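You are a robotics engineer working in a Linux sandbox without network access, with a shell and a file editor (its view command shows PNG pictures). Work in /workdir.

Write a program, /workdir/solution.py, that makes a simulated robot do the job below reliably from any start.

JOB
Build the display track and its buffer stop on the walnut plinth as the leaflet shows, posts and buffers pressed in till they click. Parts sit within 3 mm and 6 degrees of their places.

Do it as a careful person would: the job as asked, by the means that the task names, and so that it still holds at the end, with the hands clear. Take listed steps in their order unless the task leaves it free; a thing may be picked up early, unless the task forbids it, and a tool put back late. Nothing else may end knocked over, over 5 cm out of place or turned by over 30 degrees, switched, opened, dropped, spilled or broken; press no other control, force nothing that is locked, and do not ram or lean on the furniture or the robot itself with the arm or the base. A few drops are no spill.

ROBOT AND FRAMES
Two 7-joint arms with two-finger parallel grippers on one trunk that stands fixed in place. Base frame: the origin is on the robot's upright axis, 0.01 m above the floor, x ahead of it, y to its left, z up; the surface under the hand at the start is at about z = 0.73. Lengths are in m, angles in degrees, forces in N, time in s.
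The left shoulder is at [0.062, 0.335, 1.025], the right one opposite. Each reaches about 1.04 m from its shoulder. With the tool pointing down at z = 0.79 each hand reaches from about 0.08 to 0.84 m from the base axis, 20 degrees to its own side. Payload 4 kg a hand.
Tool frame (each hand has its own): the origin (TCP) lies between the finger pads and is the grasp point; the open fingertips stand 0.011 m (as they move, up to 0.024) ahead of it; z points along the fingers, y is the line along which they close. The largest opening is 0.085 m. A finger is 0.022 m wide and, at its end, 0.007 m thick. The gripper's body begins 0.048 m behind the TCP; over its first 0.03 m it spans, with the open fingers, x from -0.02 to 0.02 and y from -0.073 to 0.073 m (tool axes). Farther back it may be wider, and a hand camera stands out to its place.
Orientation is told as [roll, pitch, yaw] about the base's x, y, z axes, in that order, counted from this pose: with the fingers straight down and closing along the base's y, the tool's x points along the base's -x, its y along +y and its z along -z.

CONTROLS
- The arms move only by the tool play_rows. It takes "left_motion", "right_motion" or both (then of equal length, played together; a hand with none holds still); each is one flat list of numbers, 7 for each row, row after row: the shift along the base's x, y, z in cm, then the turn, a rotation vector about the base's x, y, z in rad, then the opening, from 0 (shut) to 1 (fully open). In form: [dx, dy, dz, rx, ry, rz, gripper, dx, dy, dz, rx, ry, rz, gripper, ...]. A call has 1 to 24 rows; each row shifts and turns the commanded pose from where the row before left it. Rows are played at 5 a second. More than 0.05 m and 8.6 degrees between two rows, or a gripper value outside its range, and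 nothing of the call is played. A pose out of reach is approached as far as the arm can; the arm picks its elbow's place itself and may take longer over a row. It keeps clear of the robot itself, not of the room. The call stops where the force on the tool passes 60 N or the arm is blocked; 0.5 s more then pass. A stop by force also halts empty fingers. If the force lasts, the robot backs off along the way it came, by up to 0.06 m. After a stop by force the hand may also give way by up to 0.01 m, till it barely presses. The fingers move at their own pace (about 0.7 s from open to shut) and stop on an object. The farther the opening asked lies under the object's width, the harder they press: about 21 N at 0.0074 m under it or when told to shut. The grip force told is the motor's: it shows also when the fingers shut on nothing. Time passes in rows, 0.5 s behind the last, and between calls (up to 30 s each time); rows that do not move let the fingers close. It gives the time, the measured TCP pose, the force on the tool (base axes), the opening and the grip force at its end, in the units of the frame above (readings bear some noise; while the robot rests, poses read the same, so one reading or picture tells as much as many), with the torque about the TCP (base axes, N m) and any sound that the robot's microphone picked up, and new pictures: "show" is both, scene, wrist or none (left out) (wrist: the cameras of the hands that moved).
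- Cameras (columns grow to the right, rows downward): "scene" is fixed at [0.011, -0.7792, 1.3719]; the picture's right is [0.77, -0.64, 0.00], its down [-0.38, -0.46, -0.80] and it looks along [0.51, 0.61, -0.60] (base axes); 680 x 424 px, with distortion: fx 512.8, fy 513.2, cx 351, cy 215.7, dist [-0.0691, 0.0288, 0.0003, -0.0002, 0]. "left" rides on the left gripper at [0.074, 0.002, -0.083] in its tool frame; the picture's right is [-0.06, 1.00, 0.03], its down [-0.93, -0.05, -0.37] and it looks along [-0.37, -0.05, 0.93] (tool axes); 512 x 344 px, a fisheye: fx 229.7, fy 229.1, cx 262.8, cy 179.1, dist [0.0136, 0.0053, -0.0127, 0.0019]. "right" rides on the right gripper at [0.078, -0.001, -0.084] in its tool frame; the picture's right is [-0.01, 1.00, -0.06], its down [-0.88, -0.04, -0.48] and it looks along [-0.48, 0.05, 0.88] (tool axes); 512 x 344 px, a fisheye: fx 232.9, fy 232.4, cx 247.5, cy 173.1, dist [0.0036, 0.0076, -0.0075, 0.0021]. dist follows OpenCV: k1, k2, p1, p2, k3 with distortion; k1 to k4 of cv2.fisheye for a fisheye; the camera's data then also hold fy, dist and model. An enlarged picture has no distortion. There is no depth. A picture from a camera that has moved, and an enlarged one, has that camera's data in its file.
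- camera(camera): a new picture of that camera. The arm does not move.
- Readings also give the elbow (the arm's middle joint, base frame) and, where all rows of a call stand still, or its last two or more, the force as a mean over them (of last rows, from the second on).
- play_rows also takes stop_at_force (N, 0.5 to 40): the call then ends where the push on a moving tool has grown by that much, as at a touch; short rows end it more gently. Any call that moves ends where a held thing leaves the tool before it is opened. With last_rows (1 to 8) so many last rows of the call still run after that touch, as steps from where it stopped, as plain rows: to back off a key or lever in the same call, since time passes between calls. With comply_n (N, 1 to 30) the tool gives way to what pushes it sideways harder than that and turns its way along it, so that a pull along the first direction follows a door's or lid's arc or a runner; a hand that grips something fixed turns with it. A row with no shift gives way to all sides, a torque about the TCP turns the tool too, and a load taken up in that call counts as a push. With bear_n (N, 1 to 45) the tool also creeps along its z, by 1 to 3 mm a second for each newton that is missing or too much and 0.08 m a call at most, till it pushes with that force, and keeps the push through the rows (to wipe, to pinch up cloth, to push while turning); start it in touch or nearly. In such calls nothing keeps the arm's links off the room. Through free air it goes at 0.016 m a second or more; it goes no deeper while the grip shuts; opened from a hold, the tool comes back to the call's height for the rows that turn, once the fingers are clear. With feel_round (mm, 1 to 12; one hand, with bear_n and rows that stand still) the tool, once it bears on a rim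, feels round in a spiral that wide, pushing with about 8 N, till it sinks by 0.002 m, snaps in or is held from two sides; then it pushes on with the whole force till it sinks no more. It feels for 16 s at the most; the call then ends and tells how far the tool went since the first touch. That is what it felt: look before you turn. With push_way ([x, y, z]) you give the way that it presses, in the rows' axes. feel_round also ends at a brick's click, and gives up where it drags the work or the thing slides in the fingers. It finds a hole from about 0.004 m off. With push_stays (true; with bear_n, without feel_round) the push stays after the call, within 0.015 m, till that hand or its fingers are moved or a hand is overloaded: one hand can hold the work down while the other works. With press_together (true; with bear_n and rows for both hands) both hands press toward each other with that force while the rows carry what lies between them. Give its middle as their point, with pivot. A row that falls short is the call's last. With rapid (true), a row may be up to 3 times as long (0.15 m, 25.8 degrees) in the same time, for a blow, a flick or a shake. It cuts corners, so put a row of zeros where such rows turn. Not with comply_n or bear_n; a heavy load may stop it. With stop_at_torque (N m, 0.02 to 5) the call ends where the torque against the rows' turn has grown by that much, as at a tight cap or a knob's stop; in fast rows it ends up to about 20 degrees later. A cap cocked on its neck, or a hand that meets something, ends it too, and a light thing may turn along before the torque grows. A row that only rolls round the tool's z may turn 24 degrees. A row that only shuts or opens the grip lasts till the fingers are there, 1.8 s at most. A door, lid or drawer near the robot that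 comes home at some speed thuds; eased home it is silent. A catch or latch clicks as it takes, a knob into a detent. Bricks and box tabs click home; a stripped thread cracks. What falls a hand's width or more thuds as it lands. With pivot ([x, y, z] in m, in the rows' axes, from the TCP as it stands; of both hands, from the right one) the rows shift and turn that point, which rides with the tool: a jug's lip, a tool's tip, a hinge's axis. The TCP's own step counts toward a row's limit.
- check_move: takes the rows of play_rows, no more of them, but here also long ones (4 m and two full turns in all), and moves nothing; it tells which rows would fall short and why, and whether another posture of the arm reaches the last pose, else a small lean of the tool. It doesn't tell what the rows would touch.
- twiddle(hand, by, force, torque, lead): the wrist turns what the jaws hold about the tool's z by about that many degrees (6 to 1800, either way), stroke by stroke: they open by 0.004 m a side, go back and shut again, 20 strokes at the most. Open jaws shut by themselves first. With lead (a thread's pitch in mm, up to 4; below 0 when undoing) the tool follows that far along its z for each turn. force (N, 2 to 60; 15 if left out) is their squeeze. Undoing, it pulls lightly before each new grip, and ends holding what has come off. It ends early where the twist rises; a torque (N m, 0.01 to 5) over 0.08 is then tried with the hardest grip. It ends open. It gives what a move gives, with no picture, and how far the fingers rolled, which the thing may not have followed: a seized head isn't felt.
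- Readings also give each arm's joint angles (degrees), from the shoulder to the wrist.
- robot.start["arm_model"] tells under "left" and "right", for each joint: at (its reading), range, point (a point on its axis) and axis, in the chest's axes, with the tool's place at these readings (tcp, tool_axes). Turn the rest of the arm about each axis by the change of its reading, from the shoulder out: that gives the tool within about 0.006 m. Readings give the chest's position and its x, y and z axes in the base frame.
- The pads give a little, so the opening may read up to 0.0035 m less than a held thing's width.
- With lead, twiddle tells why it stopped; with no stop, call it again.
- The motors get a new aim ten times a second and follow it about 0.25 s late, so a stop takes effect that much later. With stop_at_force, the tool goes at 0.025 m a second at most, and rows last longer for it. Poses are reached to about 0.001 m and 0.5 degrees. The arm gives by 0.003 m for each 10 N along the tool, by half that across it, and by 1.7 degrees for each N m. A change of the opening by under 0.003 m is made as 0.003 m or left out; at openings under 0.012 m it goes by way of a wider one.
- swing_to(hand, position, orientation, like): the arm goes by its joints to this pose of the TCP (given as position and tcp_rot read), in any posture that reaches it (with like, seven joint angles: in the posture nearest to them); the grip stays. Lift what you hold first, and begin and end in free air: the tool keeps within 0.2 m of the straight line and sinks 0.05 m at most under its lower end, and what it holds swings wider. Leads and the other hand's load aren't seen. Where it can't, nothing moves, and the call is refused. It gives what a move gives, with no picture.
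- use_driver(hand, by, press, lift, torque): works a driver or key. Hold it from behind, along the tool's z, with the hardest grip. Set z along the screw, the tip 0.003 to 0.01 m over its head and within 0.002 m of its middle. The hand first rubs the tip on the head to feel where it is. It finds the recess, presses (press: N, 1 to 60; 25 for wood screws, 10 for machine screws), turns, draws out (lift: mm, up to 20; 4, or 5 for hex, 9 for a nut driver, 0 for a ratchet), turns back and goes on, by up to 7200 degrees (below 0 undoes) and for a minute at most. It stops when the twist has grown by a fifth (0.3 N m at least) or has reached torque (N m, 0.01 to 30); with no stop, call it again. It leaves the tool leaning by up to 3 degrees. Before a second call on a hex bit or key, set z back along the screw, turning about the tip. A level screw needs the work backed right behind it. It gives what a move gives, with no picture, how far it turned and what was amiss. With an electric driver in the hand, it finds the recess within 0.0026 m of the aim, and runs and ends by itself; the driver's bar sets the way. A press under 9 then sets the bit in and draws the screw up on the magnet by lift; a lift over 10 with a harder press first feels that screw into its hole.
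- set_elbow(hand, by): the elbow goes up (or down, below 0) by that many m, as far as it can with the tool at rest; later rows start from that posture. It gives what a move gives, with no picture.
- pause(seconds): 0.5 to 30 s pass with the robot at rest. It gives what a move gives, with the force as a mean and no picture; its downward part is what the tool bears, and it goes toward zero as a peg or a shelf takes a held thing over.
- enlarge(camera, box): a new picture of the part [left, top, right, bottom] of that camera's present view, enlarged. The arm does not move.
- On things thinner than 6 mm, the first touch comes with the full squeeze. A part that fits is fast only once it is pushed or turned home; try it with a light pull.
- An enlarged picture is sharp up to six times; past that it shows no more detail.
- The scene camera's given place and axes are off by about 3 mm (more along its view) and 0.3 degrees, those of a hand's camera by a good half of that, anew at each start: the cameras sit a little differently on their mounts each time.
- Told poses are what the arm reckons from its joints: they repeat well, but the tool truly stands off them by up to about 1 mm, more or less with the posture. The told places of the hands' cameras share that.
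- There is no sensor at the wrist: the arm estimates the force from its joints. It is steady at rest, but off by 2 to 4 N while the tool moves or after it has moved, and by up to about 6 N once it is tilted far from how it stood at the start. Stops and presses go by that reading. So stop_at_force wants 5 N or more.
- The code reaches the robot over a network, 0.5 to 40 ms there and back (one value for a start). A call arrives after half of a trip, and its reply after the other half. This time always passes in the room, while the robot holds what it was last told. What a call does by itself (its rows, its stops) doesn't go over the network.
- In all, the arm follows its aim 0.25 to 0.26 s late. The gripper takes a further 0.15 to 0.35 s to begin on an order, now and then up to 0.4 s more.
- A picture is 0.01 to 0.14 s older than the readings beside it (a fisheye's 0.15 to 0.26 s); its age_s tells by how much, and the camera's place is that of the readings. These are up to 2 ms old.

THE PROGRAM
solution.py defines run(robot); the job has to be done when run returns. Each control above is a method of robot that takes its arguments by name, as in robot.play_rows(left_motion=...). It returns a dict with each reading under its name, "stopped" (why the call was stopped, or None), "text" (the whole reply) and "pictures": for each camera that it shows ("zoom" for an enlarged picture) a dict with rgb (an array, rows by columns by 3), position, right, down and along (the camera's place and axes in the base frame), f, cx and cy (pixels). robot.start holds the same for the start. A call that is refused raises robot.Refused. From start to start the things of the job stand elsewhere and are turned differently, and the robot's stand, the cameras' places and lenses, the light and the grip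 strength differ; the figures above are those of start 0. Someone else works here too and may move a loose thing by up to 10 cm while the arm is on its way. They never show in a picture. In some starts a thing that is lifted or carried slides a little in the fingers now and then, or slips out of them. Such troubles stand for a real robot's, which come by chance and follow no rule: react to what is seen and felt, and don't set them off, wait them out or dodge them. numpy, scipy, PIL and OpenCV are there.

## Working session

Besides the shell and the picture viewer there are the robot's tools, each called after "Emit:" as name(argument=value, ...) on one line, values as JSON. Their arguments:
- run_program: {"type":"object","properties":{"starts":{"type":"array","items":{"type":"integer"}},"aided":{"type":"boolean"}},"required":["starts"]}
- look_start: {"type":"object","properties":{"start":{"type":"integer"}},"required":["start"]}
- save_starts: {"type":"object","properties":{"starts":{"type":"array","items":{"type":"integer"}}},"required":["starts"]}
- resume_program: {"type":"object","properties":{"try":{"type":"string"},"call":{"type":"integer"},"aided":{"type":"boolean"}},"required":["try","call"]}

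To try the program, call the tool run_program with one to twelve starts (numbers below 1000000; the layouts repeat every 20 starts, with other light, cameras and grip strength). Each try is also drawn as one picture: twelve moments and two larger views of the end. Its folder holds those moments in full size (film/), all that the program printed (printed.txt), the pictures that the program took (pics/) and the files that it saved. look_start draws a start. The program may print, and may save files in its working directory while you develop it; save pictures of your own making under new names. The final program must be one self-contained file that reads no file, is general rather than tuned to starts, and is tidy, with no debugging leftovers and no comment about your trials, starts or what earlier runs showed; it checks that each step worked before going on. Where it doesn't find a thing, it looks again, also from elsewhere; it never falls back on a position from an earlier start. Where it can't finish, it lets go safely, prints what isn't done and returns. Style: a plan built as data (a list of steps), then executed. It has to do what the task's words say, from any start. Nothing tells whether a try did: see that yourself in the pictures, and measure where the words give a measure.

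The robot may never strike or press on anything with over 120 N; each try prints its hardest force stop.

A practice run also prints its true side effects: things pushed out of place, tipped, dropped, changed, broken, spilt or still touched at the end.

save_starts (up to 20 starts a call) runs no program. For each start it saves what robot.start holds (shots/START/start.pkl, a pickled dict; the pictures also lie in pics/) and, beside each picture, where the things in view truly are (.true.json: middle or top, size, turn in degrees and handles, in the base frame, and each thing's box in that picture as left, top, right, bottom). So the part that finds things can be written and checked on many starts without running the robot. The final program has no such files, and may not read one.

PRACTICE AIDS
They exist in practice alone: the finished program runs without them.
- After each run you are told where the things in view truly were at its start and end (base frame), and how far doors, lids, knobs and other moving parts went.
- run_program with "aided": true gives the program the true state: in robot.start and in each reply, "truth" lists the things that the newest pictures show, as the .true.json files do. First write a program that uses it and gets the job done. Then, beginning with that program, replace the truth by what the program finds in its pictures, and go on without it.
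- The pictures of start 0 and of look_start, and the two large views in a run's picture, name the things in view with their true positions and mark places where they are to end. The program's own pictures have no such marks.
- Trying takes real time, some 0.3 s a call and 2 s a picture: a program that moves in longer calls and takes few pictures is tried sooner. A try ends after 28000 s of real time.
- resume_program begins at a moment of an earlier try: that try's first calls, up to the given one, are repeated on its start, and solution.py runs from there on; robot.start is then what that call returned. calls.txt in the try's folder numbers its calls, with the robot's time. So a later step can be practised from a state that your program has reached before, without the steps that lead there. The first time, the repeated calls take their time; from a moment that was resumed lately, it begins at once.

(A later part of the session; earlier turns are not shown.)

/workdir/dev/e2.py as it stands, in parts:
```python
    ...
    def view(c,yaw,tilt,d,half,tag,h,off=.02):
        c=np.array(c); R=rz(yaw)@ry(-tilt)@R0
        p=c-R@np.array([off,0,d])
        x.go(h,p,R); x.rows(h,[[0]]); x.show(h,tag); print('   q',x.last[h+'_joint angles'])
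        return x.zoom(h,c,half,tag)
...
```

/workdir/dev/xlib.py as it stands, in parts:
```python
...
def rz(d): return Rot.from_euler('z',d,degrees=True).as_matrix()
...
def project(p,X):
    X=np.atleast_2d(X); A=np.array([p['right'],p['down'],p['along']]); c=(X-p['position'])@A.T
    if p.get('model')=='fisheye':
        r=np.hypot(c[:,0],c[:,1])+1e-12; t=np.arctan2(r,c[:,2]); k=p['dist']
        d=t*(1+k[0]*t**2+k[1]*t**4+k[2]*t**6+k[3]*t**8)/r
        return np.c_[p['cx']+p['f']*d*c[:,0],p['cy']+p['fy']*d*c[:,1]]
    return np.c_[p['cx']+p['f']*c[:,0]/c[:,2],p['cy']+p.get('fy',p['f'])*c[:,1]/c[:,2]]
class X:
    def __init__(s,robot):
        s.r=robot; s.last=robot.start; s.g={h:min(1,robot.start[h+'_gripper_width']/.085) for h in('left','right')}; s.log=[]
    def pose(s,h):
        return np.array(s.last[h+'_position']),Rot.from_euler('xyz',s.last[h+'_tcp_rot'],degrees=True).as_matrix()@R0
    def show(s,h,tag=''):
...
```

View /tmp/m.png

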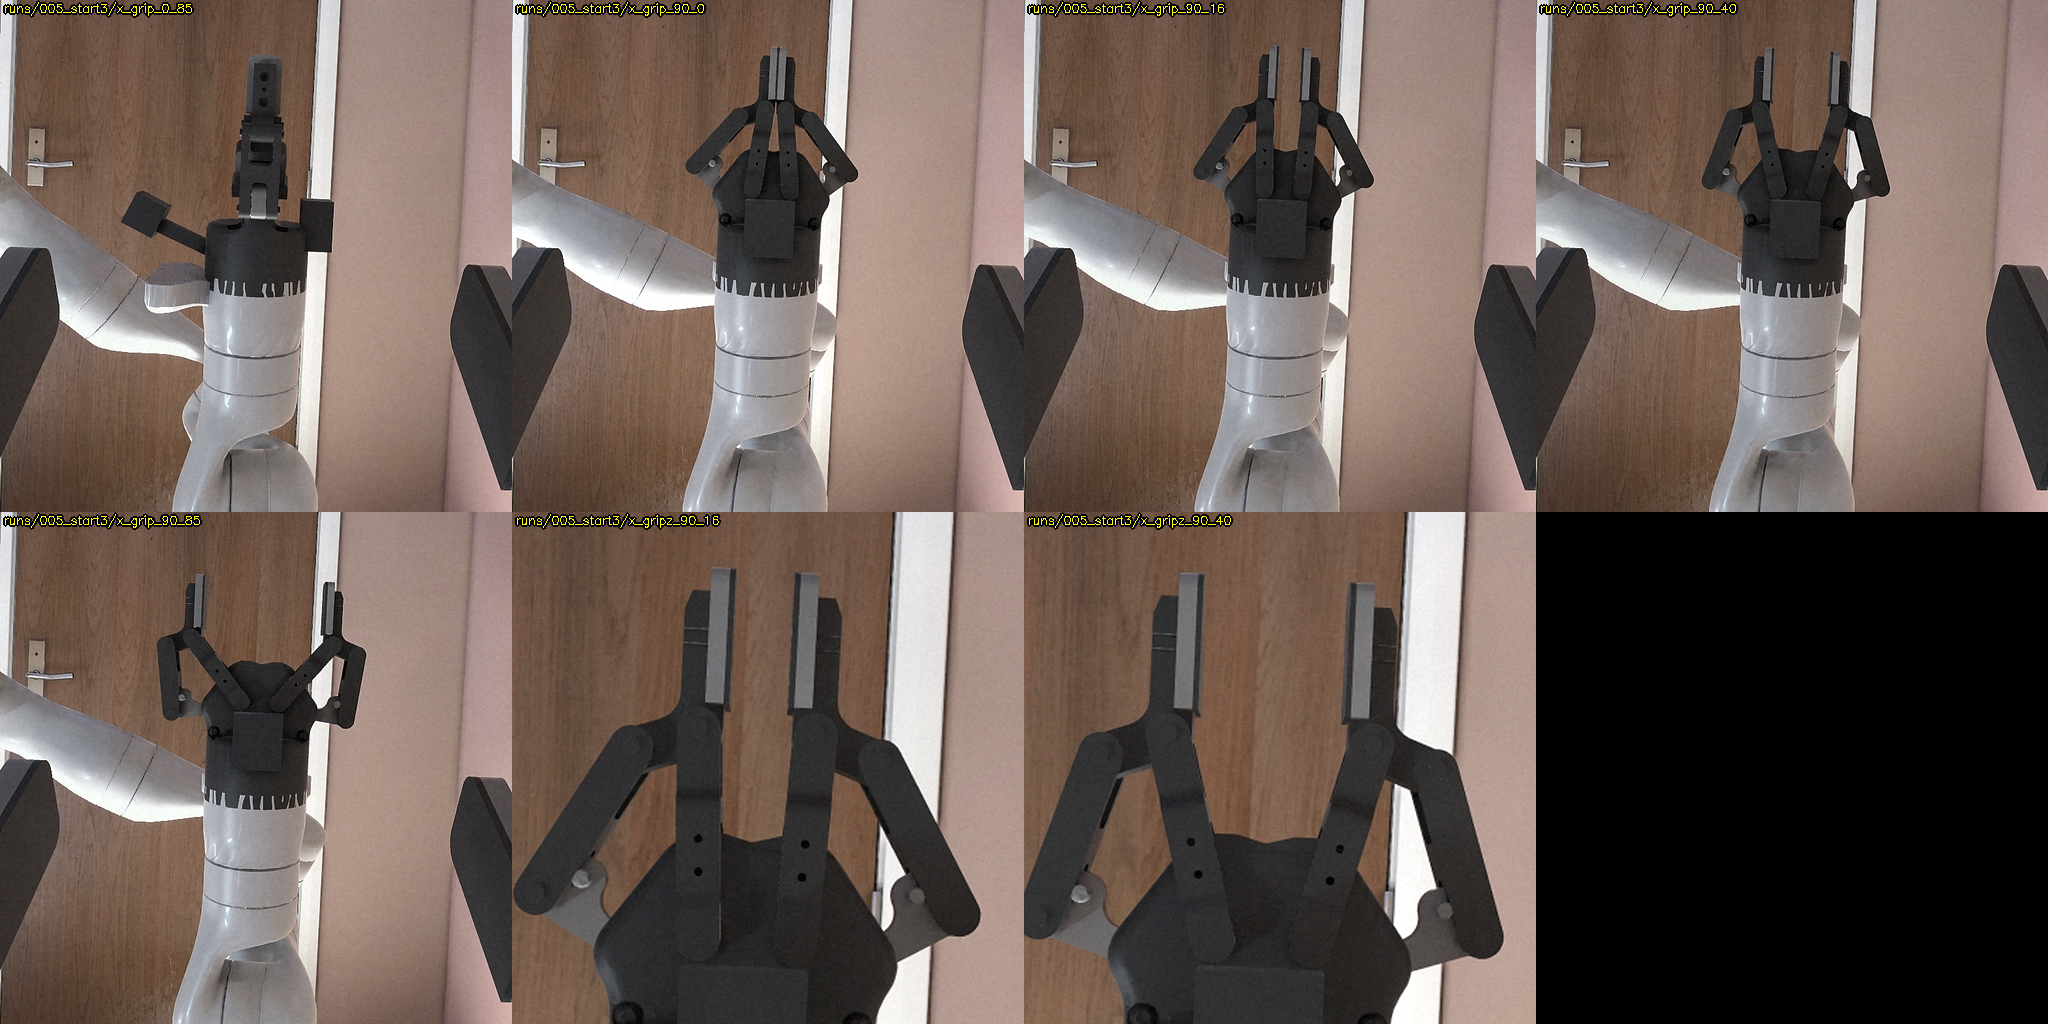

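```bash
cd /workdir
cat > /tmp/a.py <<'E'
import sys; sys.path.insert(0,'dev')
from xlib import *
L={t:p for t,p,_,_ in pickle.load(open('runs/004_start3/log.pkl','rb'))}
L.update({t:p for t,p,_,_ in pickle.load(open('runs/005_start3/log.pkl','rb'))})
S=1.009
def rect(tag,o,u,v,hw,hh,k,step=10):
    a,b=np.meshgrid(np.arange(-hw*k,hw*k)/k,np.arange(-hh*k,hh*k)/k)
    X=np.array(o)+(a.reshape(-1,1)*u-b.reshape(-1,1)*v)*S/1000
    uv=project(L[tag],X).reshape(*a.shape,2).astype('f4')
    im=cv2.remap(L[tag]['rgb'][:,:,::-1],uv[...,0],uv[...,1],cv2.INTER_CUBIC)
    ov=im.copy()
    for x in range(-hw//step*step+step,hw,step):
        cv2.line(ov,((x+hw)*k,0),((x+hw)*k,9999),(255,255,0)); cv2.putText(im,str(x),((x+hw)*k+1,10),0,.35,(0,255,255))
    for y in range(-hh//step*step+step,hh,step):
        cv2.line(ov,(0,(hh-y)*k),(9999,(hh-y)*k),(255,255,0)); cv2.putText(im,str(y),(1,(hh-y)*k-2),0,.35,(0,255,255))
    return cv2.addWeighted(im,.75,ov,.25,0)
def pad(ims):
    W=max(i.shape[1] for i in ims); return np.vstack([np.pad(i,((0,0),(0,W-i.shape[1]),(0,0))) for i in ims])
Z=np.array([0,0,1.])
R=rz(-83); a=rect('pl_b',[.582,.114,.754],R[:,0],R[:,1],180,78,5)
R=rz(40); b=rect('sl_a',[.527,.382,.750],R[:,0],R[:,1],64,14,14,5)
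R=rz(-46); c=rect('beam_a',[.454,-.252,.748],R[:,0],R[:,1],72,16,12,5)
R=rz(76); d=rect('post_a',np.array([.631,-.16,.779])+R[:,1]*.006,R[:,0],Z,34,44,7,5)
S=1
e=rect('grip_90_16',[.3992,-.0994,.9296+.06],np.array([1.,0,0]),Z,90,102,3)
f=rect('grip_0_85',[.3992,-.0994,.9296+.08],np.array([-1.,0,0]),Z,120,102,3)
cv2.imwrite('/tmp/m.png',pad([a,b,c,np.hstack([d[:612],e,f])]))
E
python3 /tmp/a.py
```

```text
(no output)
```

View /tmp/m.png

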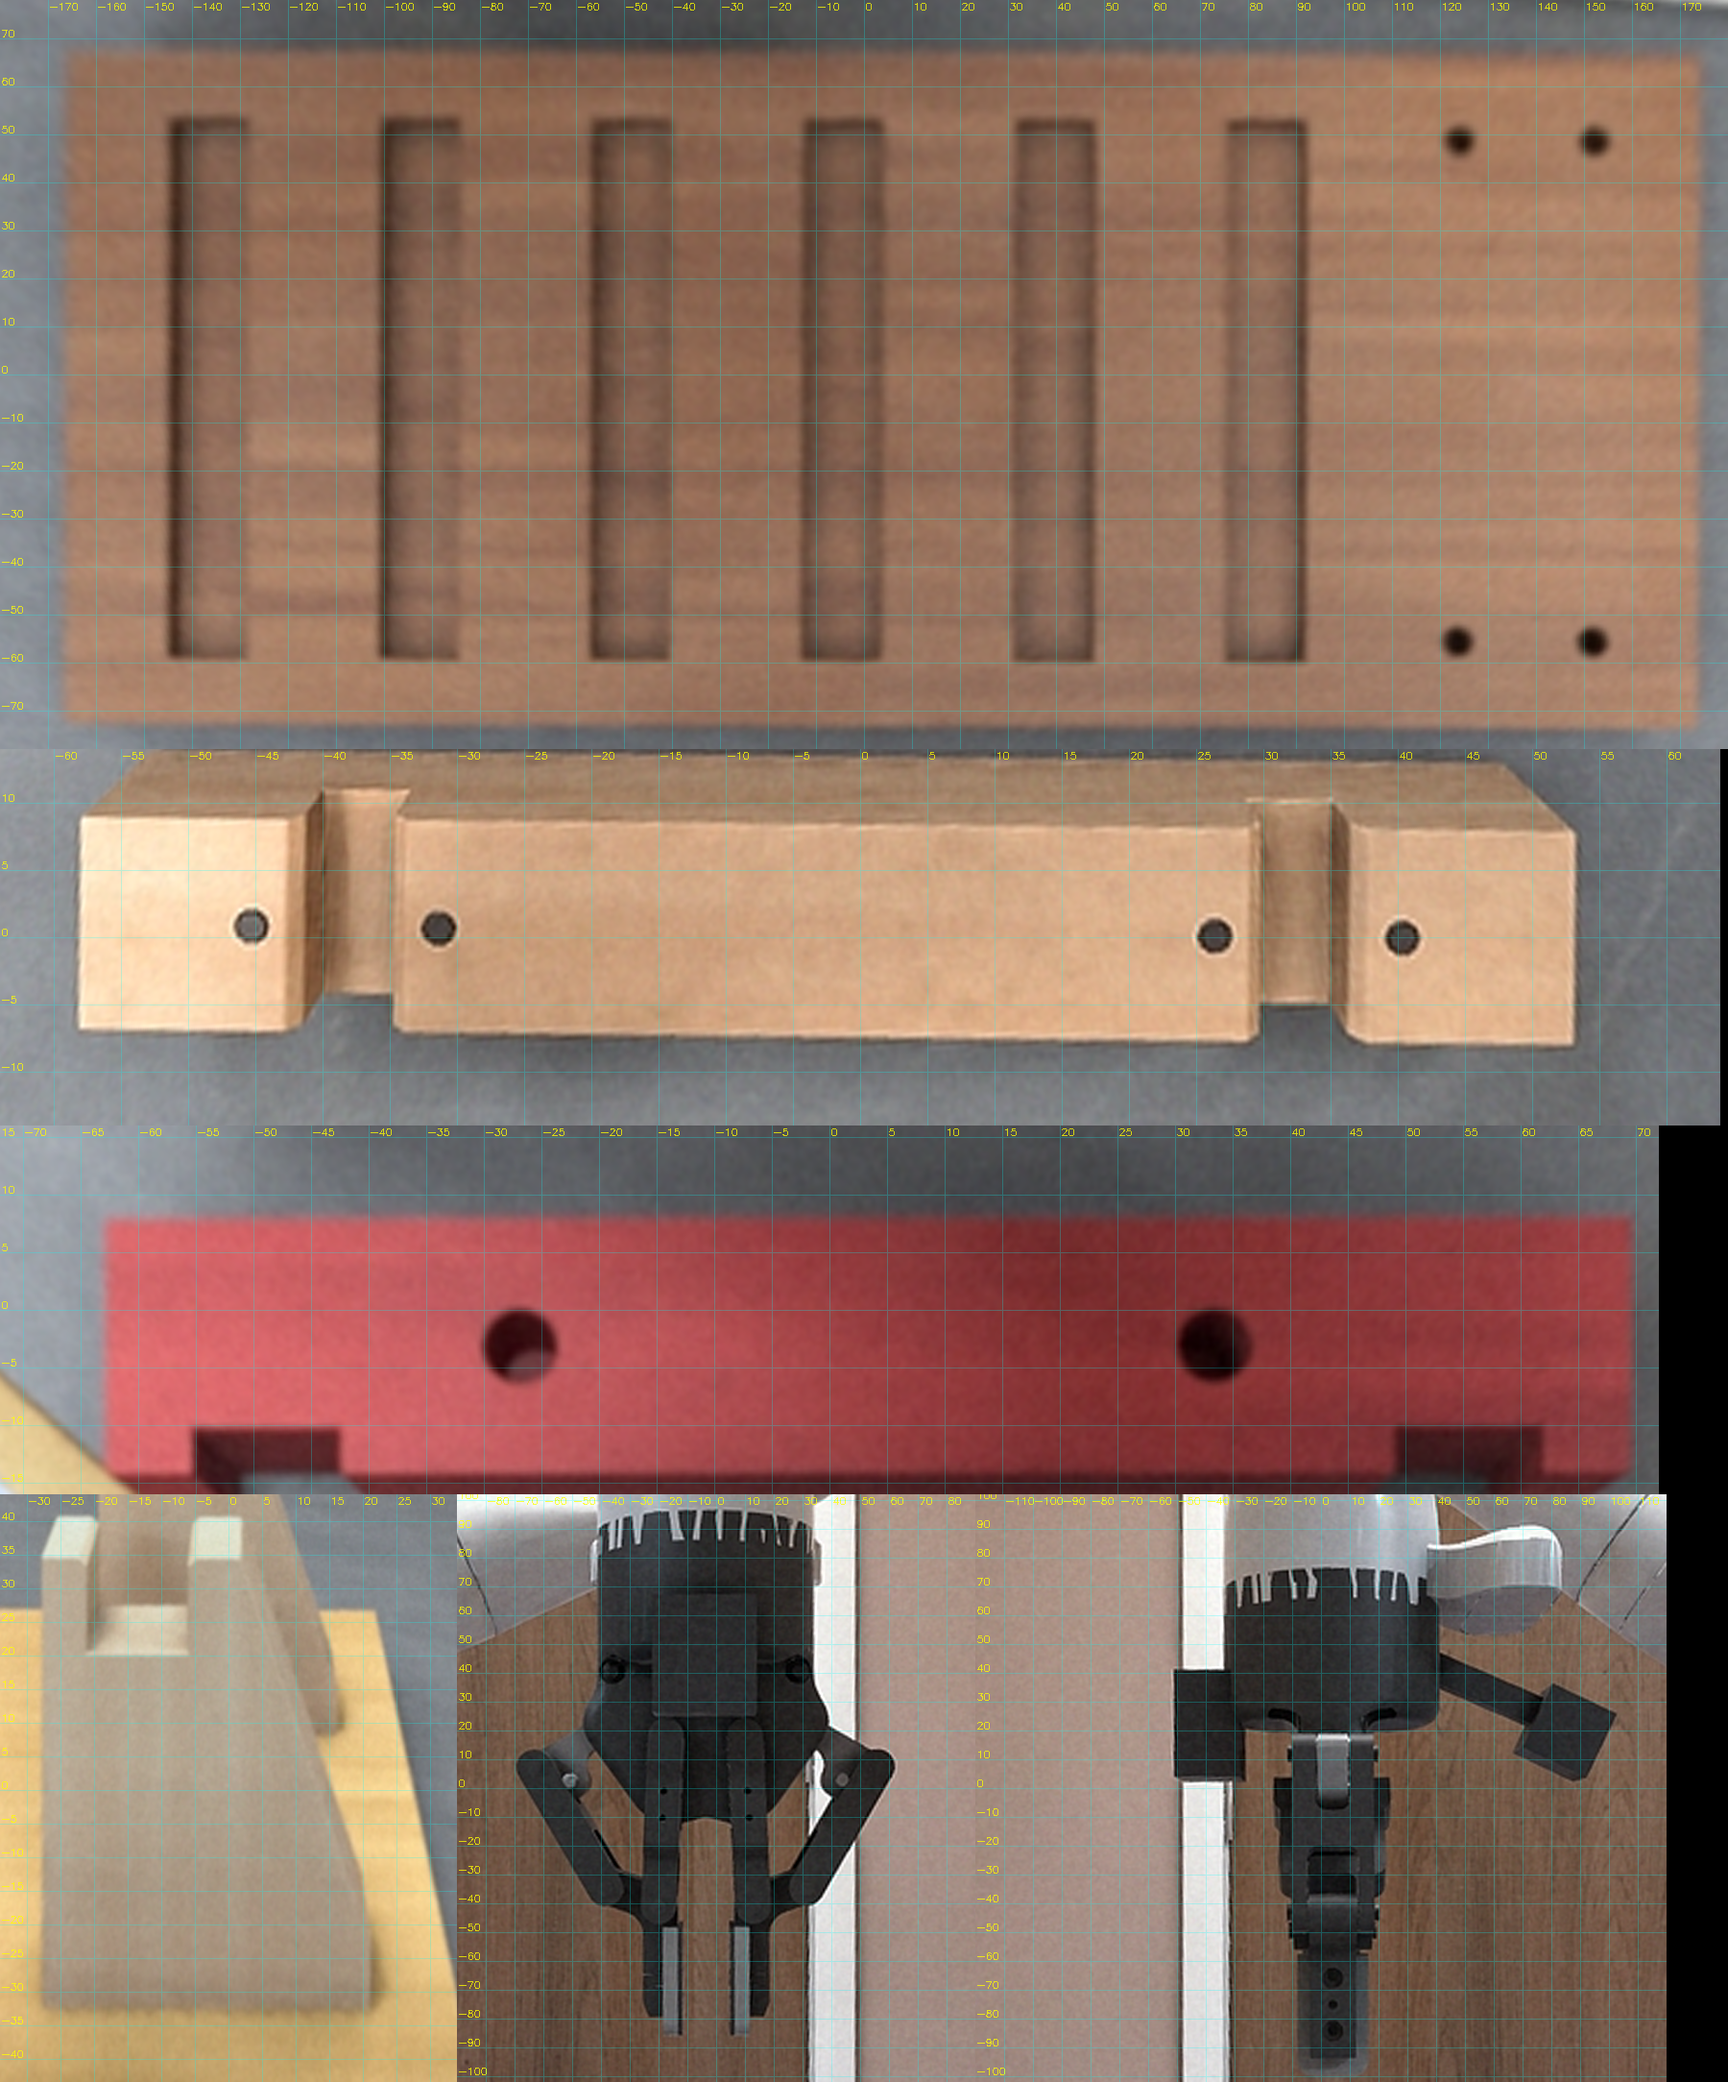

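```bash
mkdir -p /workdir/src && cd /workdir && cat > src/00_head.py <<'E'
"""Builds the display track and its buffer stop on the walnut plinth.

The hand cameras find every part by fitting its edges to enlarged pictures.
PLAN lists the leaflet's steps; each one is fetched, fitted and then checked.
"""
import itertools
from dataclasses import dataclass, field
from functools import lru_cache

import cv2
import numpy as np
from scipy.spatial import ConvexHull
from scipy.spatial.transform import Rotation

MM = 0.001
HANDS = ("left", "right")
X, Y, Z = np.eye(3)


class Setback(Exception):
    """One attempt at a step did not work; the step may be tried again."""


# --------------------------------------------------------------------------
# Poses: 4 x 4 matrices, lengths in metres, angles in degrees
# --------------------------------------------------------------------------

def frame(place=(0, 0, 0), axes=np.eye(3)):
    pose = np.eye(4)
    pose[:3, :3], pose[:3, 3] = axes, place
    return pose


def turn(axis, degrees):
    return frame(axes=Rotation.from_rotvec(np.radians(degrees) * unit(axis)).as_matrix())


def unit(vector):
    return vector / (np.linalg.norm(vector, axis=-1, keepdims=True) + 1e-12)


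def inverse(pose):
    return frame(-pose[:3, :3].T @ pose[:3, 3], pose[:3, :3].T)


def apply(pose, points):
    return points @ pose[:3, :3].T + pose[:3, 3]


def shifted(pose, shift):
    return frame(pose[:3, 3] + shift, pose[:3, :3])


def turned(pose, axis, degrees, about=None):
    """The pose turned about a base-frame axis through a point (its own origin by default)."""
    about = pose[:3, 3] if about is None else about
    return frame(about) @ turn(axis, degrees) @ frame(-about) @ pose


def stepped(pose, step):
    """The pose after a step: a shift and a rotation vector, both in base axes."""
    return frame(pose[:3, 3] + step[:3], Rotation.from_rotvec(step[3:6]).as_matrix() @ pose[:3, :3])


def step_between(start, end):
    spin = Rotation.from_matrix(end[:3, :3] @ start[:3, :3].T).as_rotvec()
    return np.r_[end[:3, 3] - start[:3, 3], spin]


def apart(a, b):
    """Distance and angle between two poses."""
    step = step_between(a, b)
    return np.linalg.norm(step[:3]), np.degrees(np.linalg.norm(step[3:]))


def angle(a, b):
    return np.degrees(np.arccos(np.clip(unit(a) @ unit(b), -1, 1)))


def heading(vector):
    return np.degrees(np.arctan2(vector[1], vector[0]))


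def spread(shift, degrees):
    """Uncertainty of a pose along and about the base axes, from mm and degrees."""
    return np.r_[np.ones(3) * shift * MM, np.ones(3) * np.radians(degrees)]


FINGERS_DOWN = frame(axes=np.diag([-1.0, 1.0, -1.0]))


E
cat > src/10_shapes.py <<'E'
# --------------------------------------------------------------------------
# Shapes: drawn in mm at the kit's nominal size, then scaled
# --------------------------------------------------------------------------

class Shape:
    """A solid made of convex pieces, with the edges that a camera can see on it."""

    def __init__(self, scale=1.0, spacing=2.5):
        self.size = scale * MM
        self.spacing = spacing
        self.pieces = []
        self.planes = []
        self.points = np.zeros((0, 3))
        self.tangents = np.zeros((0, 3))
        self.flanks = []

    @property
    def corners(self):
        return np.vstack(self.pieces)

    def solid(self, corners):
        corners = np.array(corners, float) * self.size
        self.pieces.append(corners)
        self.planes.append(np.unique(ConvexHull(corners).equations.round(7), axis=0))
        return self

    def _mark(self, points, tangents):
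        self.points = np.vstack([self.points, points * self.size])
        self.tangents = np.vstack([self.tangents, unit(tangents)])
        return self

    def line(self, a, b):
        a, b = np.array(a, float), np.array(b, float)
        count = int(max(2, round(2 * np.sqrt(np.linalg.norm(b - a) / self.spacing) ** 1.3)))
        along = (np.arange(count)[:, None] + 0.75) / (count + 0.5)
        return self._mark(a + along * (b - a), np.tile(b - a, (count, 1)))

    def loop(self, corners):
        for a, b in zip(corners, corners[1:] + corners[:1]):
            self.line(a, b)
        return self

    def ring(self, centre, radius, across=(X, Y), count=12):
        phase = np.linspace(0, 2 * np.pi, count, endpoint=False)[:, None]
        u, v = across
        return self._mark(np.array(centre) + radius * (np.cos(phase) * u + np.sin(phase) * v),
                          np.cos(phase) * v - np.sin(phase) * u)

    def block(self, xs, ys, zs):
        return self.solid(list(itertools.product(xs, ys, zs)))

    def cut(self, outline, thickness):
        """The edges of a board of that thickness (along y) with that (x, z) outline."""
        half = thickness / 2
        for y in (-half, half):
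            self.loop([(x, y, z) for x, z in outline])
        for x, z in outline:
            self.line((x, -half, z), (x, half, z))
        return self

    def board(self, length, width, zs):
        x, (low, high) = length / 2, zs
        self.block((-x, x), (-width / 2, width / 2), zs)
        return self.cut([(-x, low), (x, low), (x, high), (-x, high)], width)

    def lathe(self, profile, x=0.0):
        """A turned solid along z from (radius, z) pairs."""
        phase = np.linspace(0, 2 * np.pi, 16, endpoint=False)
        for radius, z in profile:
            self.ring((x, 0, z), radius, count=int(8 + 2 * radius))
        for (r0, z0), (r1, z1) in zip(profile, profile[1:]):
            if z1 > z0:
                self.solid([(x + r * np.cos(p), r * np.sin(p), z)
                            for r, z in ((r0, z0), (r1, z1)) for p in phase])
            if r0 == r1:
                heights = np.linspace(z0 + 0.6, z1 - 0.6, int(2 + z1 - z0))
                self.flanks.append((x * self.size, r0 * self.size, heights * self.size))
        return self

    def edges(self, eye):
        """Edge points and tangents, with the outlines of round pieces as seen from the eye."""
        points, tangents = [self.points], [self.tangents]
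        for x, radius, heights in self.flanks:
            away = np.hypot(eye[0] - x, eye[1])
            if away > 2 * radius:
                for side in (-1, 1):
                    phase = np.arctan2(eye[1], eye[0] - x) + side * np.arccos(radius / away)
                    foot = np.array([x + radius * np.cos(phase), radius * np.sin(phase), 0])
                    points.append(foot + heights[:, None] * Z)
                    tangents.append(np.tile(Z, (len(heights), 1)))
        return np.vstack(points), np.vstack(tangents)

    def hides(self, points, eye, swell):
        """Which points the solid, swollen by that much, hides from the eye."""
        hidden = np.zeros(len(points), bool)
        for planes in self.planes:
            here = points @ planes[:, :3].T + planes[:, 3] - swell
            there = planes[:, :3] @ eye + planes[:, 3] - swell
            crossing = here / (here - there + 1e-15)
            enter = np.where(here > 0, np.where(there > 0, 2, crossing), 0).max(axis=1)
            leave = np.where((here <= 0) & (there > 0), crossing, 1).min(axis=1)
            hidden |= enter < leave
        return hidden

    def distance(self, points):
        """A lower bound on each point's distance from the solid; negative inside."""
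        return np.min([(points @ p[:, :3].T + p[:, 3]).max(axis=-1) for p in self.planes], axis=0)

    @lru_cache(maxsize=None)
    def skin(self, pitch):
        """Points all over the surface, about a pitch apart."""
        cloud = []
        for corners in self.pieces:
            for a, b, c in corners[ConvexHull(corners).simplices]:
                count = int(max(np.linalg.norm([a - b, b - c, c - a], axis=1)) / pitch) + 1
                i, j = np.array([(i, j) for i in range(count + 1) for j in range(count + 1 - i)]).T
                cloud.append(a + np.outer(i / count, b - a) + np.outer(j / count, c - a))
        cloud = np.vstack([self.corners] + cloud)
        return cloud[np.unique(np.floor(cloud / pitch), axis=0, return_index=True)[1]]


POCKETS = (-140, -96, -52, -8, 36, 80)
POCKET_DEPTH = 5
PEG = [(2.1, -8), (3, -6.8), (3, 0)]


def plinth_shape(scale):
    shape = Shape(scale, 6).board(340, 140, (-20, 0))
    for x in POCKETS:
        shape.loop([(x + a * 8.3, b * 56.3, 0) for a, b in ((-1, -1), (1, -1), (1, 1), (-1, 1))])
    for x, y in itertools.product((120, 148), (-52, 52)):
        shape.ring((x, y, 0), 3.2)
    return shape


def sleeper_shape(scale):
    shape = Shape(scale).block((-56, 56), (-8, 8), (-8, 2))
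    for xs in ((-56, -39.6), (-32.4, 32.4), (39.6, 56)):
        shape.block(xs, (-8, 8), (-8, 8))
    half = [(56, -8), (56, 8), (40, 8), (39.3, 2), (32.7, 2), (32, 8)]
    shape.cut(half + [(-x, z) for x, z in half[::-1]], 16)
    for x in (-43, -29, 29, 43):
        shape.ring((x, 0, 8), 1.3, count=10)
    return shape


def rail_shape(scale):
    return Shape(scale, 1.5).board(264, 6, (-9, 4)).board(264, 8, (4, 9))


def post_shape(scale):
    shape = Shape(scale)
    for outline in ([(-24, 0), (24, 0), (24, 14), (10, 53), (-24, 53)],
                    [(-24, 0), (-17.3, 0), (-17.3, 67), (-24, 67)],
                    [(-2.7, 14), (24, 14), (5, 67), (-2.7, 67)]):
        shape.solid([(x, y, z) for x, z in outline for y in (-6, 6)])
    shape.cut([(-24, 0), (24, 0), (24, 14), (5, 67), (-2.7, 67), (-2.7, 53),
               (-17.3, 53), (-17.3, 67), (-24, 67)], 12)
    return shape.lathe(PEG, -14).lathe(PEG, 14)


def beam_shape(scale):
    shape = Shape(scale).block((-66, 66), (-7, 7), (-7, 11))
    for xs in ((-66, -58.3), (-45.7, 45.7), (58.3, 66)):
        shape.block(xs, (-7, 7), (-11, 11))
    half = [(66, 11), (66, -11), (58.3, -11), (58.3, -7), (45.7, -7), (45.7, -11)]
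    shape.cut(half + [(-x, z) for x, z in half[::-1]], 14)
    for x in (-30, 30):
        shape.ring((x, 7, 0), 3.2, (X, Z), 16)
    return shape.ring((0, 0, 11), 3.2, count=16)


def buffer_shape(scale):
    return Shape(scale).lathe(PEG + [(7.5, 0), (7.5, 2.5), (6, 3), (6, 13), (10, 14), (10, 17), (5, 19)])


def lantern_shape(scale):
    shape = Shape(scale).lathe(PEG + [(7, 0), (7, 20), (2.5, 25), (2.5, 29)])
    return shape.ring((0, 0, 6), 7, count=22).ring((0, 0, 16), 7, count=22)


def holder_shape(scale):
    shape = Shape(scale, 5).board(130, 130, (-16, 0))
    for y in (-44, 0, 44):
        shape.ring((40, y, 0), 3.4)
    return shape


def rest_shape(scale):
    return Shape(scale, 4).board(120, 58, (-12, 0))


@lru_cache(maxsize=None)
def finger_shape(opening):
    """The fingers and their links in the tool frame, at an opening in whole mm."""
    shape, gap, tip = Shape(), opening / 2, fingertip(opening * MM) / MM
    knuckle = 64 + min(10, 0.17 * opening)
    for side in (-1, 1):
        shape.block((-11, 11), (side * gap, side * (gap + 7)), (tip - 38, tip))
        shape.block((-8, 8), (side * (gap + 6), side * (gap + 13.5)), (tip - 42, tip - 6))
        shape.solid([(x, side * y, z) for x in (-18, 18) for y, z in
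                     ((gap + 1, tip - 38), (gap + 13, tip - 38), (7, -84), (19, -84))])
        shape.solid([(x, side * y, z) for x in (-15, 15) for y, z in
                     ((gap + 10, tip - 39), (gap + 30, tip - 45), (knuckle, tip - 89), (knuckle, tip - 97), (30, -84))])
    return shape


def fingertip(opening):
    """How far the fingertips stand ahead of the TCP at that opening."""
    return np.sqrt(0.0572 ** 2 - (opening / 2 - 0.0055) ** 2) - 0.0329


E
cat > src/20_vision.py <<'E'
# --------------------------------------------------------------------------
# Vision: pictures, and fitting shapes to the edges in them
# --------------------------------------------------------------------------

@dataclass(eq=False)
class Thing:
    kind: str
    shape: Shape
    pose: np.ndarray

    @property
    def place(self):
        return self.pose[:3, 3]

    @property
    def corners(self):
        return apply(self.pose, self.shape.corners)

    @property
    def middle(self):
        corners = self.shape.corners
        return apply(self.pose, (corners.min(axis=0) + corners.max(axis=0)) / 2)

    def at(self, pose):
        return Thing(self.kind, self.shape, pose)

    def distance(self, points):
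        return self.shape.distance(apply(inverse(self.pose), points))

    def hides(self, points, eye, swell):
        back = inverse(self.pose)
        return self.shape.hides(apply(back, points), apply(back, eye), swell)


@dataclass
class Mount:
    """The correction to a hand camera's told pose, in the camera's own frame."""
    offset: np.ndarray = field(default_factory=frame)
    doubt: float = 4 * MM


class View:
    """One picture from a hand camera, with whatever rode on that hand at the time."""

    def __init__(self, picture, mount, riders):
        self.picture, self.mount, self.riders = picture, mount, riders
        axes = np.array([picture["right"], picture["down"], picture["along"]]).T
        self.told = frame(picture["position"], Rotation.from_matrix(axes).as_matrix())
        self.image = picture["rgb"].astype(np.float32)
        self.fisheye = picture.get("model") == "fisheye"

    @property
    def pose(self):
        return self.told @ self.mount.offset

    @property
    def eye(self):
        return self.pose[:3, 3]

    def project(self, points):
        return lens_project(self.picture, apply(inverse(self.pose), points))

    def frames(self, points, border=3):
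        height, width = self.image.shape[:2]
        pixels = self.project(points)
        ahead = unit(points - self.eye) @ self.pose[:3, 2] > 0.53
        return ahead & np.all((pixels > border) & (pixels < (width - 1 - border, height - 1 - border)), axis=-1)

    def shows(self, points, others=(), subject=None):
        """Which points lie in the picture with nothing known in front of them."""
        seen = self.frames(points)
        for thing in (*self.riders, *others):
            if thing is not subject and seen.any():
                seen[seen] = ~thing.hides(points[seen], self.eye, self.mount.doubt)
        return seen

    def sample(self, points, image=None):
        pixels = self.project(points).astype(np.float32)
        image = self.image if image is None else image
        return cv2.remap(image, pixels, None, cv2.INTER_LINEAR, borderMode=cv2.BORDER_REPLICATE)


def lens_project(lens, points):
    """Pixels of points given in the camera's frame."""
    flat, depth = points[..., :2], points[..., 2:]
    if lens.get("model") == "fisheye":
        off = np.arctan2(np.linalg.norm(flat, axis=-1, keepdims=True), depth)
        flat = unit(flat) * off * (1 + sum(k * off ** (2 * i + 2) for i, k in enumerate(lens["dist"])))
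    else:
        flat = flat / np.maximum(depth, 1e-3)
    return flat * (lens["f"], lens.get("fy", lens["f"])) + (lens["cx"], lens["cy"]) - PIXEL_SHIFT


PIXEL_SHIFT = 0.0


@dataclass
class Probes:
    """Points on a thing's edges, each with the picture's edges found across it."""
    points: np.ndarray
    normals: np.ndarray
    offsets: np.ndarray
    strengths: np.ndarray
    grain: np.ndarray

    @staticmethod
    def joined(sets):
        return Probes(*(np.concatenate(column) for column in zip(*(vars(s).values() for s in sets))))

    def match(self, moved, blur):
        """For probes moved that far along their normals: each one's best edge and its weight."""
        width = np.maximum(blur, self.grain)[:, None]
        weights = self.strengths * np.exp(-0.5 * ((self.offsets - moved[..., None]) / width) ** 2)
        best = weights.argmax(axis=-1)
        return self.offsets[np.arange(len(self.offsets)), best], weights.max(axis=-1)


def probe(thing, view, reach, others=()):
    """Looks across each visible edge point of the thing, that far to either side, for edges."""
    eye = apply(inverse(thing.pose), view.eye)
    points, tangents = thing.shape.edges(eye)
    keep = ~thing.shape.hides(points, eye, -0.12 * MM)
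    points, tangents = apply(thing.pose, points[keep]), tangents[keep] @ thing.pose[:3, :3].T
    normals = np.cross(tangents, unit(points - view.eye))
    keep = view.shows(points, others) & (np.linalg.norm(normals, axis=1) > 0.3)
    points, tangents, normals = points[keep], tangents[keep], unit(normals[keep])
    if not len(points):
        return Probes(points, normals, np.zeros((0, 4)), np.zeros((0, 4)), np.zeros(0))
    pixel = np.median(np.linalg.norm(points - view.eye, axis=1)) / view.picture["f"]
    pace = max(0.7 * pixel, reach / 25)
    count = int(max(reach / pace, 4)) + 2
    across = points[:, None] + np.arange(-count, count + 1)[:, None] * pace * normals[:, None]
    image = cv2.GaussianBlur(view.image, (0, 0), 0.5 + 0.4 * pace / pixel)
    shades = np.mean([view.sample(across + k * pace * tangents[:, None], image) for k in (-2, 0, 2)], axis=0)
    shades = 100 * np.log(shades + 50)
    slope = np.linalg.norm(shades[:, 2:] - shades[:, :-2], axis=-1)
    before, here, after = slope[:, :-2], slope[:, 1:-1], slope[:, 2:]
    peaks = np.where((here > before) & (here >= after), here, 0)
    fine = 0.5 * (after - before) / np.maximum(2 * here - before - after, 1e-6)
    where = (np.arange(2 - count, count - 1) + np.clip(fine, -0.5, 0.5)) * pace
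    best = np.argsort(-peaks, axis=1)[:, :4]
    peaks, where = np.take_along_axis(peaks, best, 1), np.take_along_axis(where, best, 1)
    return Probes(points, normals, where, peaks ** 2 / (peaks ** 2 + 6.0 ** 2), np.full(len(points), 1.3 * pace))


def settle(probes, rates, doubt, blur, tries=1, pull=0.0):
    """The change of the unknowns that lays the probes on edges best.

    rates tells how each unknown moves each probe, doubt how uncertain each unknown is,
    and pull where its expected value lies.
    """
    rates = rates * doubt
    pull = pull / doubt
    guesses = np.random.default_rng(0).uniform(-1.5, 1.5, (tries, len(doubt)))
    guesses[0] = 0
    for width in blur * np.array([1, 1, 0.7, 0.5, 0.35, 0.25, 0.15, 0]):
        offsets, weights = probes.match(guesses @ rates.T, width)
        weights = 0.15 * weights / np.maximum(width, probes.grain) ** 2
        weighted = weights[:, None, :] * rates.T
        guesses = np.linalg.solve(weighted @ rates + np.eye(len(doubt)),
                                  weighted @ offsets[..., None] + pull[:, None])[..., 0]
    merit = probes.match(guesses @ rates.T, 0)[1].sum(axis=1) - 0.5 * ((guesses - pull) ** 2).sum(axis=1)
    return guesses[merit.argmax()] * doubt


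def motion_rates(probes, centre):
    return np.hstack([probes.normals, np.cross(probes.points - centre, probes.normals)])


def fit(thing, views, doubt, others=(), axes=np.eye(3)):
    """The thing moved onto its edges in the views, and the share of its edges found there.

    doubt is the uncertainty of its pose, along and about the given axes.
    """
    centre, pose, moved = thing.middle, thing.pose, np.zeros(6)
    radius = np.linalg.norm(thing.corners - centre, axis=1).max()
    reach = 2 * np.hypot(doubt[:3].max(), radius * doubt[3:].max())
    basis = np.kron(np.eye(2), axes)
    for span, tries in ((reach, 60), (reach / 3, 1), (min(reach / 4, 1.2 * MM), 1)):
        probes = Probes.joined([probe(thing.at(pose), view, span, others) for view in views])
        if len(probes.points) < 20:
            return thing, 0.0
        rates = motion_rates(probes, centre) @ basis
        step = settle(probes, rates, doubt, span / 4, tries, -moved)
        moved += step
        change = stepped(frame(centre), basis @ step)
        pose, centre = change @ frame(-centre) @ pose, change[:3, 3]
    return thing.at(pose), probes.match(rates @ step, 0.3 * MM)[1].mean()


E
cat > dev/dbg.py <<'E'
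import glob,pickle,sys,time
exec(''.join(open(f).read() for f in sorted(glob.glob('/workdir/src/*.py'))))
np.set_printoptions(precision=2,suppress=True,linewidth=170)
def rpose(l,h): return frame(l[h+'_position'],Rotation.from_euler('xyz',l[h+'_tcp_rot'],degrees=True).as_matrix()@FINGERS_DOWN[:3,:3])
def load(paths,mounts):
    V={}
    for p in paths:
        for t,pic,l,tr in pickle.load(open(p,'rb')):
            h=min((h for h in HANDS if h+'_position' in l),key=lambda h:np.linalg.norm(np.array(l[h+'_position'])-pic['position']))
            v=View(pic,mounts[h],[Thing('fingers',finger_shape(round(l[h+'_gripper_width']*1000)),rpose(l,h))]); v.hand=h; v.tool=rpose(l,h); v.truth=tr
            V[t]=v
    return V
def draw(things,v,others=(),k=1,crop=False,label=''):
    im=cv2.resize(v.picture['rgb'][:,:,::-1].copy(),None,fx=k,fy=k,interpolation=cv2.INTER_CUBIC); al=[]
    for t in things:
        p=probe(t,v,1.2*MM,[o for o in others if o is not t])
        if not len(p.points): continue
        w=p.match(np.zeros(len(p.points)),.3*MM)[1]
        for u,a in zip((v.project(p.points)+.5)*k-.5,w):
            cv2.circle(im,tuple(int(c*16) for c in u),14,(0,int(255*min(1,2*a)),int(255*min(1,2-2*a))) if a>.25 else (255,0,255),-1,cv2.LINE_AA,4); al.append(u)
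    if crop and al:
        al=np.array(al); c=(al.min(0)+al.max(0))/2; r=(al.max(0)-al.min(0)).max()/2*1.25
        im=cv2.warpAffine(im,np.array([[256/r,0,256-256/r*c[0]],[0,256/r,256-256/r*c[1]]]),(512,512),flags=cv2.INTER_CUBIC)
    cv2.putText(im,label,(3,14),0,.5,(0,0,0),3); cv2.putText(im,label,(3,14),0,.5,(0,255,255),1)
    return im
def sheet(ims,n=4,out='/tmp/m.png',k=1):
    H=max(i.shape[0] for i in ims);W=max(i.shape[1] for i in ims)
    ims=[np.pad(i,((0,H-i.shape[0]),(0,W-i.shape[1]),(0,0))) for i in ims]
    n=min(n,len(ims))
    while len(ims)%n: ims.append(ims[0]*0)
    im=np.vstack([np.hstack(ims[r:r+n]) for r in range(0,len(ims),n)])
    cv2.imwrite(out,cv2.resize(im,None,fx=k,fy=k,interpolation=cv2.INTER_AREA))
def ps(T): return f"{T[:3,3]*1000} {Rotation.from_matrix(T[:3,:3]).as_euler('xyz',degrees=True)}"
E
cat > /tmp/a.py <<'E'
exec(open('dev/dbg.py').read())
for PIXEL_SHIFT in (0,.5):
  M={h:Mount() for h in HANDS}
  V=load(['runs/004_start3/log.pkl','runs/005_start3/log.pkl'],M)
  names=[t for t in V if t.startswith(('cal','pl_')) and 'wide' not in t]
  s=1.009; pl=Thing('p',plinth_shape(s),frame([.582,.114,.754])@turn(Z,-83))
  for it in range(4):
    rows=[];rhs=[]
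    for t in names:
        v=V[t]; f,sc=fit(pl,[v],spread(2.5 if it==0 else 1,.3))
        p=probe(f,v,1*MM); o,w=p.match(np.zeros(len(p.points)),0)
        d=np.sum((p.points-apply(pl.pose@inverse(f.pose),p.points))*p.normals,1)+o
        J=np.zeros((len(d),19)); J[:,:6]=motion_rates(p,pl.place); J[:,6]=np.sum((p.points-pl.place)*p.normals,1)
        i=7+6*HANDS.index(v.hand); J[:,i:i+6]=-motion_rates(p,v.eye)@np.kron(np.eye(2),v.pose[:3,:3])
        rows.append(J*np.sqrt(w)[:,None]);rhs.append(d*np.sqrt(w))
        c=p.points.mean(0)
        if it==3: print(t,round(sc,2),(apply(f.pose@inverse(pl.pose),c)-c)*1000,np.degrees(step_between(pl.pose,f.pose)[3:]),'rms %.3f'%(1000*np.sqrt((w*o*o).sum()/w.sum())))
    x=np.linalg.lstsq(np.vstack(rows),np.concatenate(rhs),rcond=None)[0]
    s*=1+x[6]; pl=Thing('p',plinth_shape(s),stepped(pl.pose,x[:6]))
    for i,h in enumerate(HANDS): M[h].offset=M[h].offset@stepped(frame(),x[7+6*i:13+6*i]); M[h].doubt=1*MM
  print(s,ps(pl.pose),[ps(M[h].offset) for h in HANDS])
pickle.dump((s,pl.pose,{h:M[h].offset for h in HANDS}),open('/tmp/cal3.pkl','wb'))
sheet([draw([pl],V[t]) for t in ('cal_right0','cal_left3','pl_b','pl_hole')])
E
time python3 /tmp/a.py
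```

```text
pl_a 0.83 [ 1.12 -1.07  0.09] [ 0.   -0.04 -0.04] rms 0.221
pl_hole 0.85 [ 1.34 -0.17  0.08] [-0.01  0.01  0.15] rms 0.081
pl_b 0.82 [-0.14 -0.06  0.05] [-0.02 -0.    0.01] rms 0.388
pl_c 0.85 [-0.02  0.24  0.06] [-0.04  0.01  0.04] rms 0.201
pl_d 0.86 [ 0.01  0.15 -0.09] [-0.02  0.01  0.02] rms 0.118
cal_right0 0.83 [-0.15  0.12  0.2 ] [-0.05 -0.01  0.03] rms 0.145
cal_right1 0.85 [-0.14 -0.05  0.04] [ 0.01 -0.03  0.03] rms 0.138
cal_right2 0.82 [0.28 0.32 0.04] [-0.02  0.01  0.07] rms 0.180
cal_right3 0.79 [0.09 0.28 0.18] [-0.01  0.05  0.05] rms 0.194
cal_right4 0.83 [0.13 0.14 0.36] [-0.02  0.    0.05] rms 0.160
cal_right5 0.81 [-0.24 -0.14  0.11] [-0.01 -0.01  0.03] rms 0.126
cal_right6 0.81 [-0.29 -0.17 -0.01] [-0.01  0.    0.02] rms 0.124
cal_right7 0.76 [-0.19  0.2   0.03] [-0.1   0.07  0.02] rms 0.180
cal_right8 0.86 [-0.14  0.13 -0.05] [-0.01 -0.03  0.02] rms 0.145
cal_right9 0.87 [0.14 0.1  0.12] [ 0.01 -0.01  0.  ] rms 0.121
cal_left0 0.89 [-0.08  0.24  0.28] [-0.01 -0.03 -0.01] rms 0.135
cal_left1 0.89 [-0.09  0.27  0.09] [ 0.01 -0.03 -0.01] rms 0.135
cal_left2 0.91 [-0.34 -0.25  0.16] [-0.01  0.01  0.02] rms 0.120
cal_left3 0.9 [-0.41 -0.26  0.03] [-0.01  0.06 -0.05] rms 0.118
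cal_left4 0.89 [-0.12  0.08 -0.06] [ 0.02 -0.02 -0.01] rms 0.133
cal_left5 0.9 [ 0.01  0.32 -0.03] [ 0.04 -0.03 -0.02] rms 0.131
cal_left6 0.9 [-0.13  0.22 -0.12] [ 0.04 -0.02 -0.02] rms 0.129
cal_left7 0.86 [-0.14 -0.08  0.2 ] [-0.03  0.   -0.09] rms 0.144
cal_left8 0.9 [ 0.04  0.02 -0.06] [-0.01 -0.02 -0.05] rms 0.157
cal_left9 0.91 [ 0.05 -0.29 -0.11] [-0.03 -0.01 -0.06] rms 0.133
1.010243143141183 [582.33 114.47 753.34] [  0.21   0.   -83.04] ['[ 2.57 -0.08 -0.31] [-0.16  0.04 -0.14]', '[3.16 2.62 2.38] [-0.06  0.12 -0.14]']
pl_a 0.83 [ 1.17 -1.01  0.09] [-0.01 -0.04 -0.04] rms 0.219
pl_hole 0.85 [ 1.25 -0.32  0.1 ] [-0.01  0.01  0.14] rms 0.081
pl_b 0.82 [-0.04  0.12  0.13] [-0.03 -0.01  0.01] rms 0.390
pl_c 0.85 [-0.12  0.14  0.1 ] [-0.05  0.02  0.04] rms 0.202
pl_d 0.86 [-0.05  0.04 -0.2 ] [-0.04  0.01  0.01] rms 0.117
cal_right0 0.83 [-0.14  0.14  0.19] [-0.06 -0.01  0.03] rms 0.144
cal_right1 0.85 [-0.19 -0.13 -0.01] [ 0.01 -0.02  0.03] rms 0.136
cal_right2 0.82 [0.29 0.32 0.04] [-0.02  0.02  0.07] rms 0.179
cal_right3 0.79 [0.09 0.28 0.2 ] [-0.    0.06  0.05] rms 0.194
cal_right4 0.83 [0.11 0.13 0.33] [-0.02  0.02  0.06] rms 0.160
cal_right5 0.82 [-0.23 -0.12  0.09] [-0.02 -0.01  0.03] rms 0.121
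cal_right6 0.82 [-0.29 -0.15 -0.03] [-0.03  0.    0.03] rms 0.120
cal_right7 0.77 [-0.19  0.2   0.02] [-0.1   0.07  0.03] rms 0.176
cal_right8 0.86 [-0.15  0.13 -0.03] [-0.03 -0.03  0.02] rms 0.144
cal_right9 0.87 [0.14 0.1  0.09] [-0.01 -0.02  0.  ] rms 0.120
cal_left0 0.89 [-0.09  0.23  0.29] [-0.01 -0.03 -0.01] rms 0.134
cal_left1 0.89 [-0.11  0.26  0.09] [ 0.01 -0.03 -0.01] rms 0.133
cal_left2 0.91 [-0.32 -0.25  0.14] [-0.02  0.01  0.02] rms 0.119
cal_left3 0.9 [-0.39 -0.26  0.03] [-0.01  0.06 -0.05] rms 0.118
cal_left4 0.89 [-0.12  0.07 -0.09] [ 0.02 -0.02 -0.01] rms 0.133
cal_left5 0.9 [ 0.01  0.32 -0.07] [ 0.04 -0.03 -0.01] rms 0.130
cal_left6 0.9 [-0.12  0.21 -0.16] [ 0.04 -0.02 -0.02] rms 0.129
cal_left7 0.86 [-0.15 -0.07  0.2 ] [-0.02 -0.01 -0.08] rms 0.139
cal_left8 0.9 [ 0.05  0.03 -0.05] [-0.01 -0.03 -0.06] rms 0.156
cal_left9 0.91 [ 0.02 -0.31 -0.08] [-0.03 -0.02 -0.05] rms 0.134
1.010607305836399 [582.35 114.51 753.36] [  0.21  -0.   -83.05] ['[ 2.5  -0.16 -0.33] [-0.13  0.   -0.13]', '[3.15 2.62 2.36] [-0.01  0.07 -0.13]']
real	0m5.047s
user	0m5.283s
sys	0m0.674s
```

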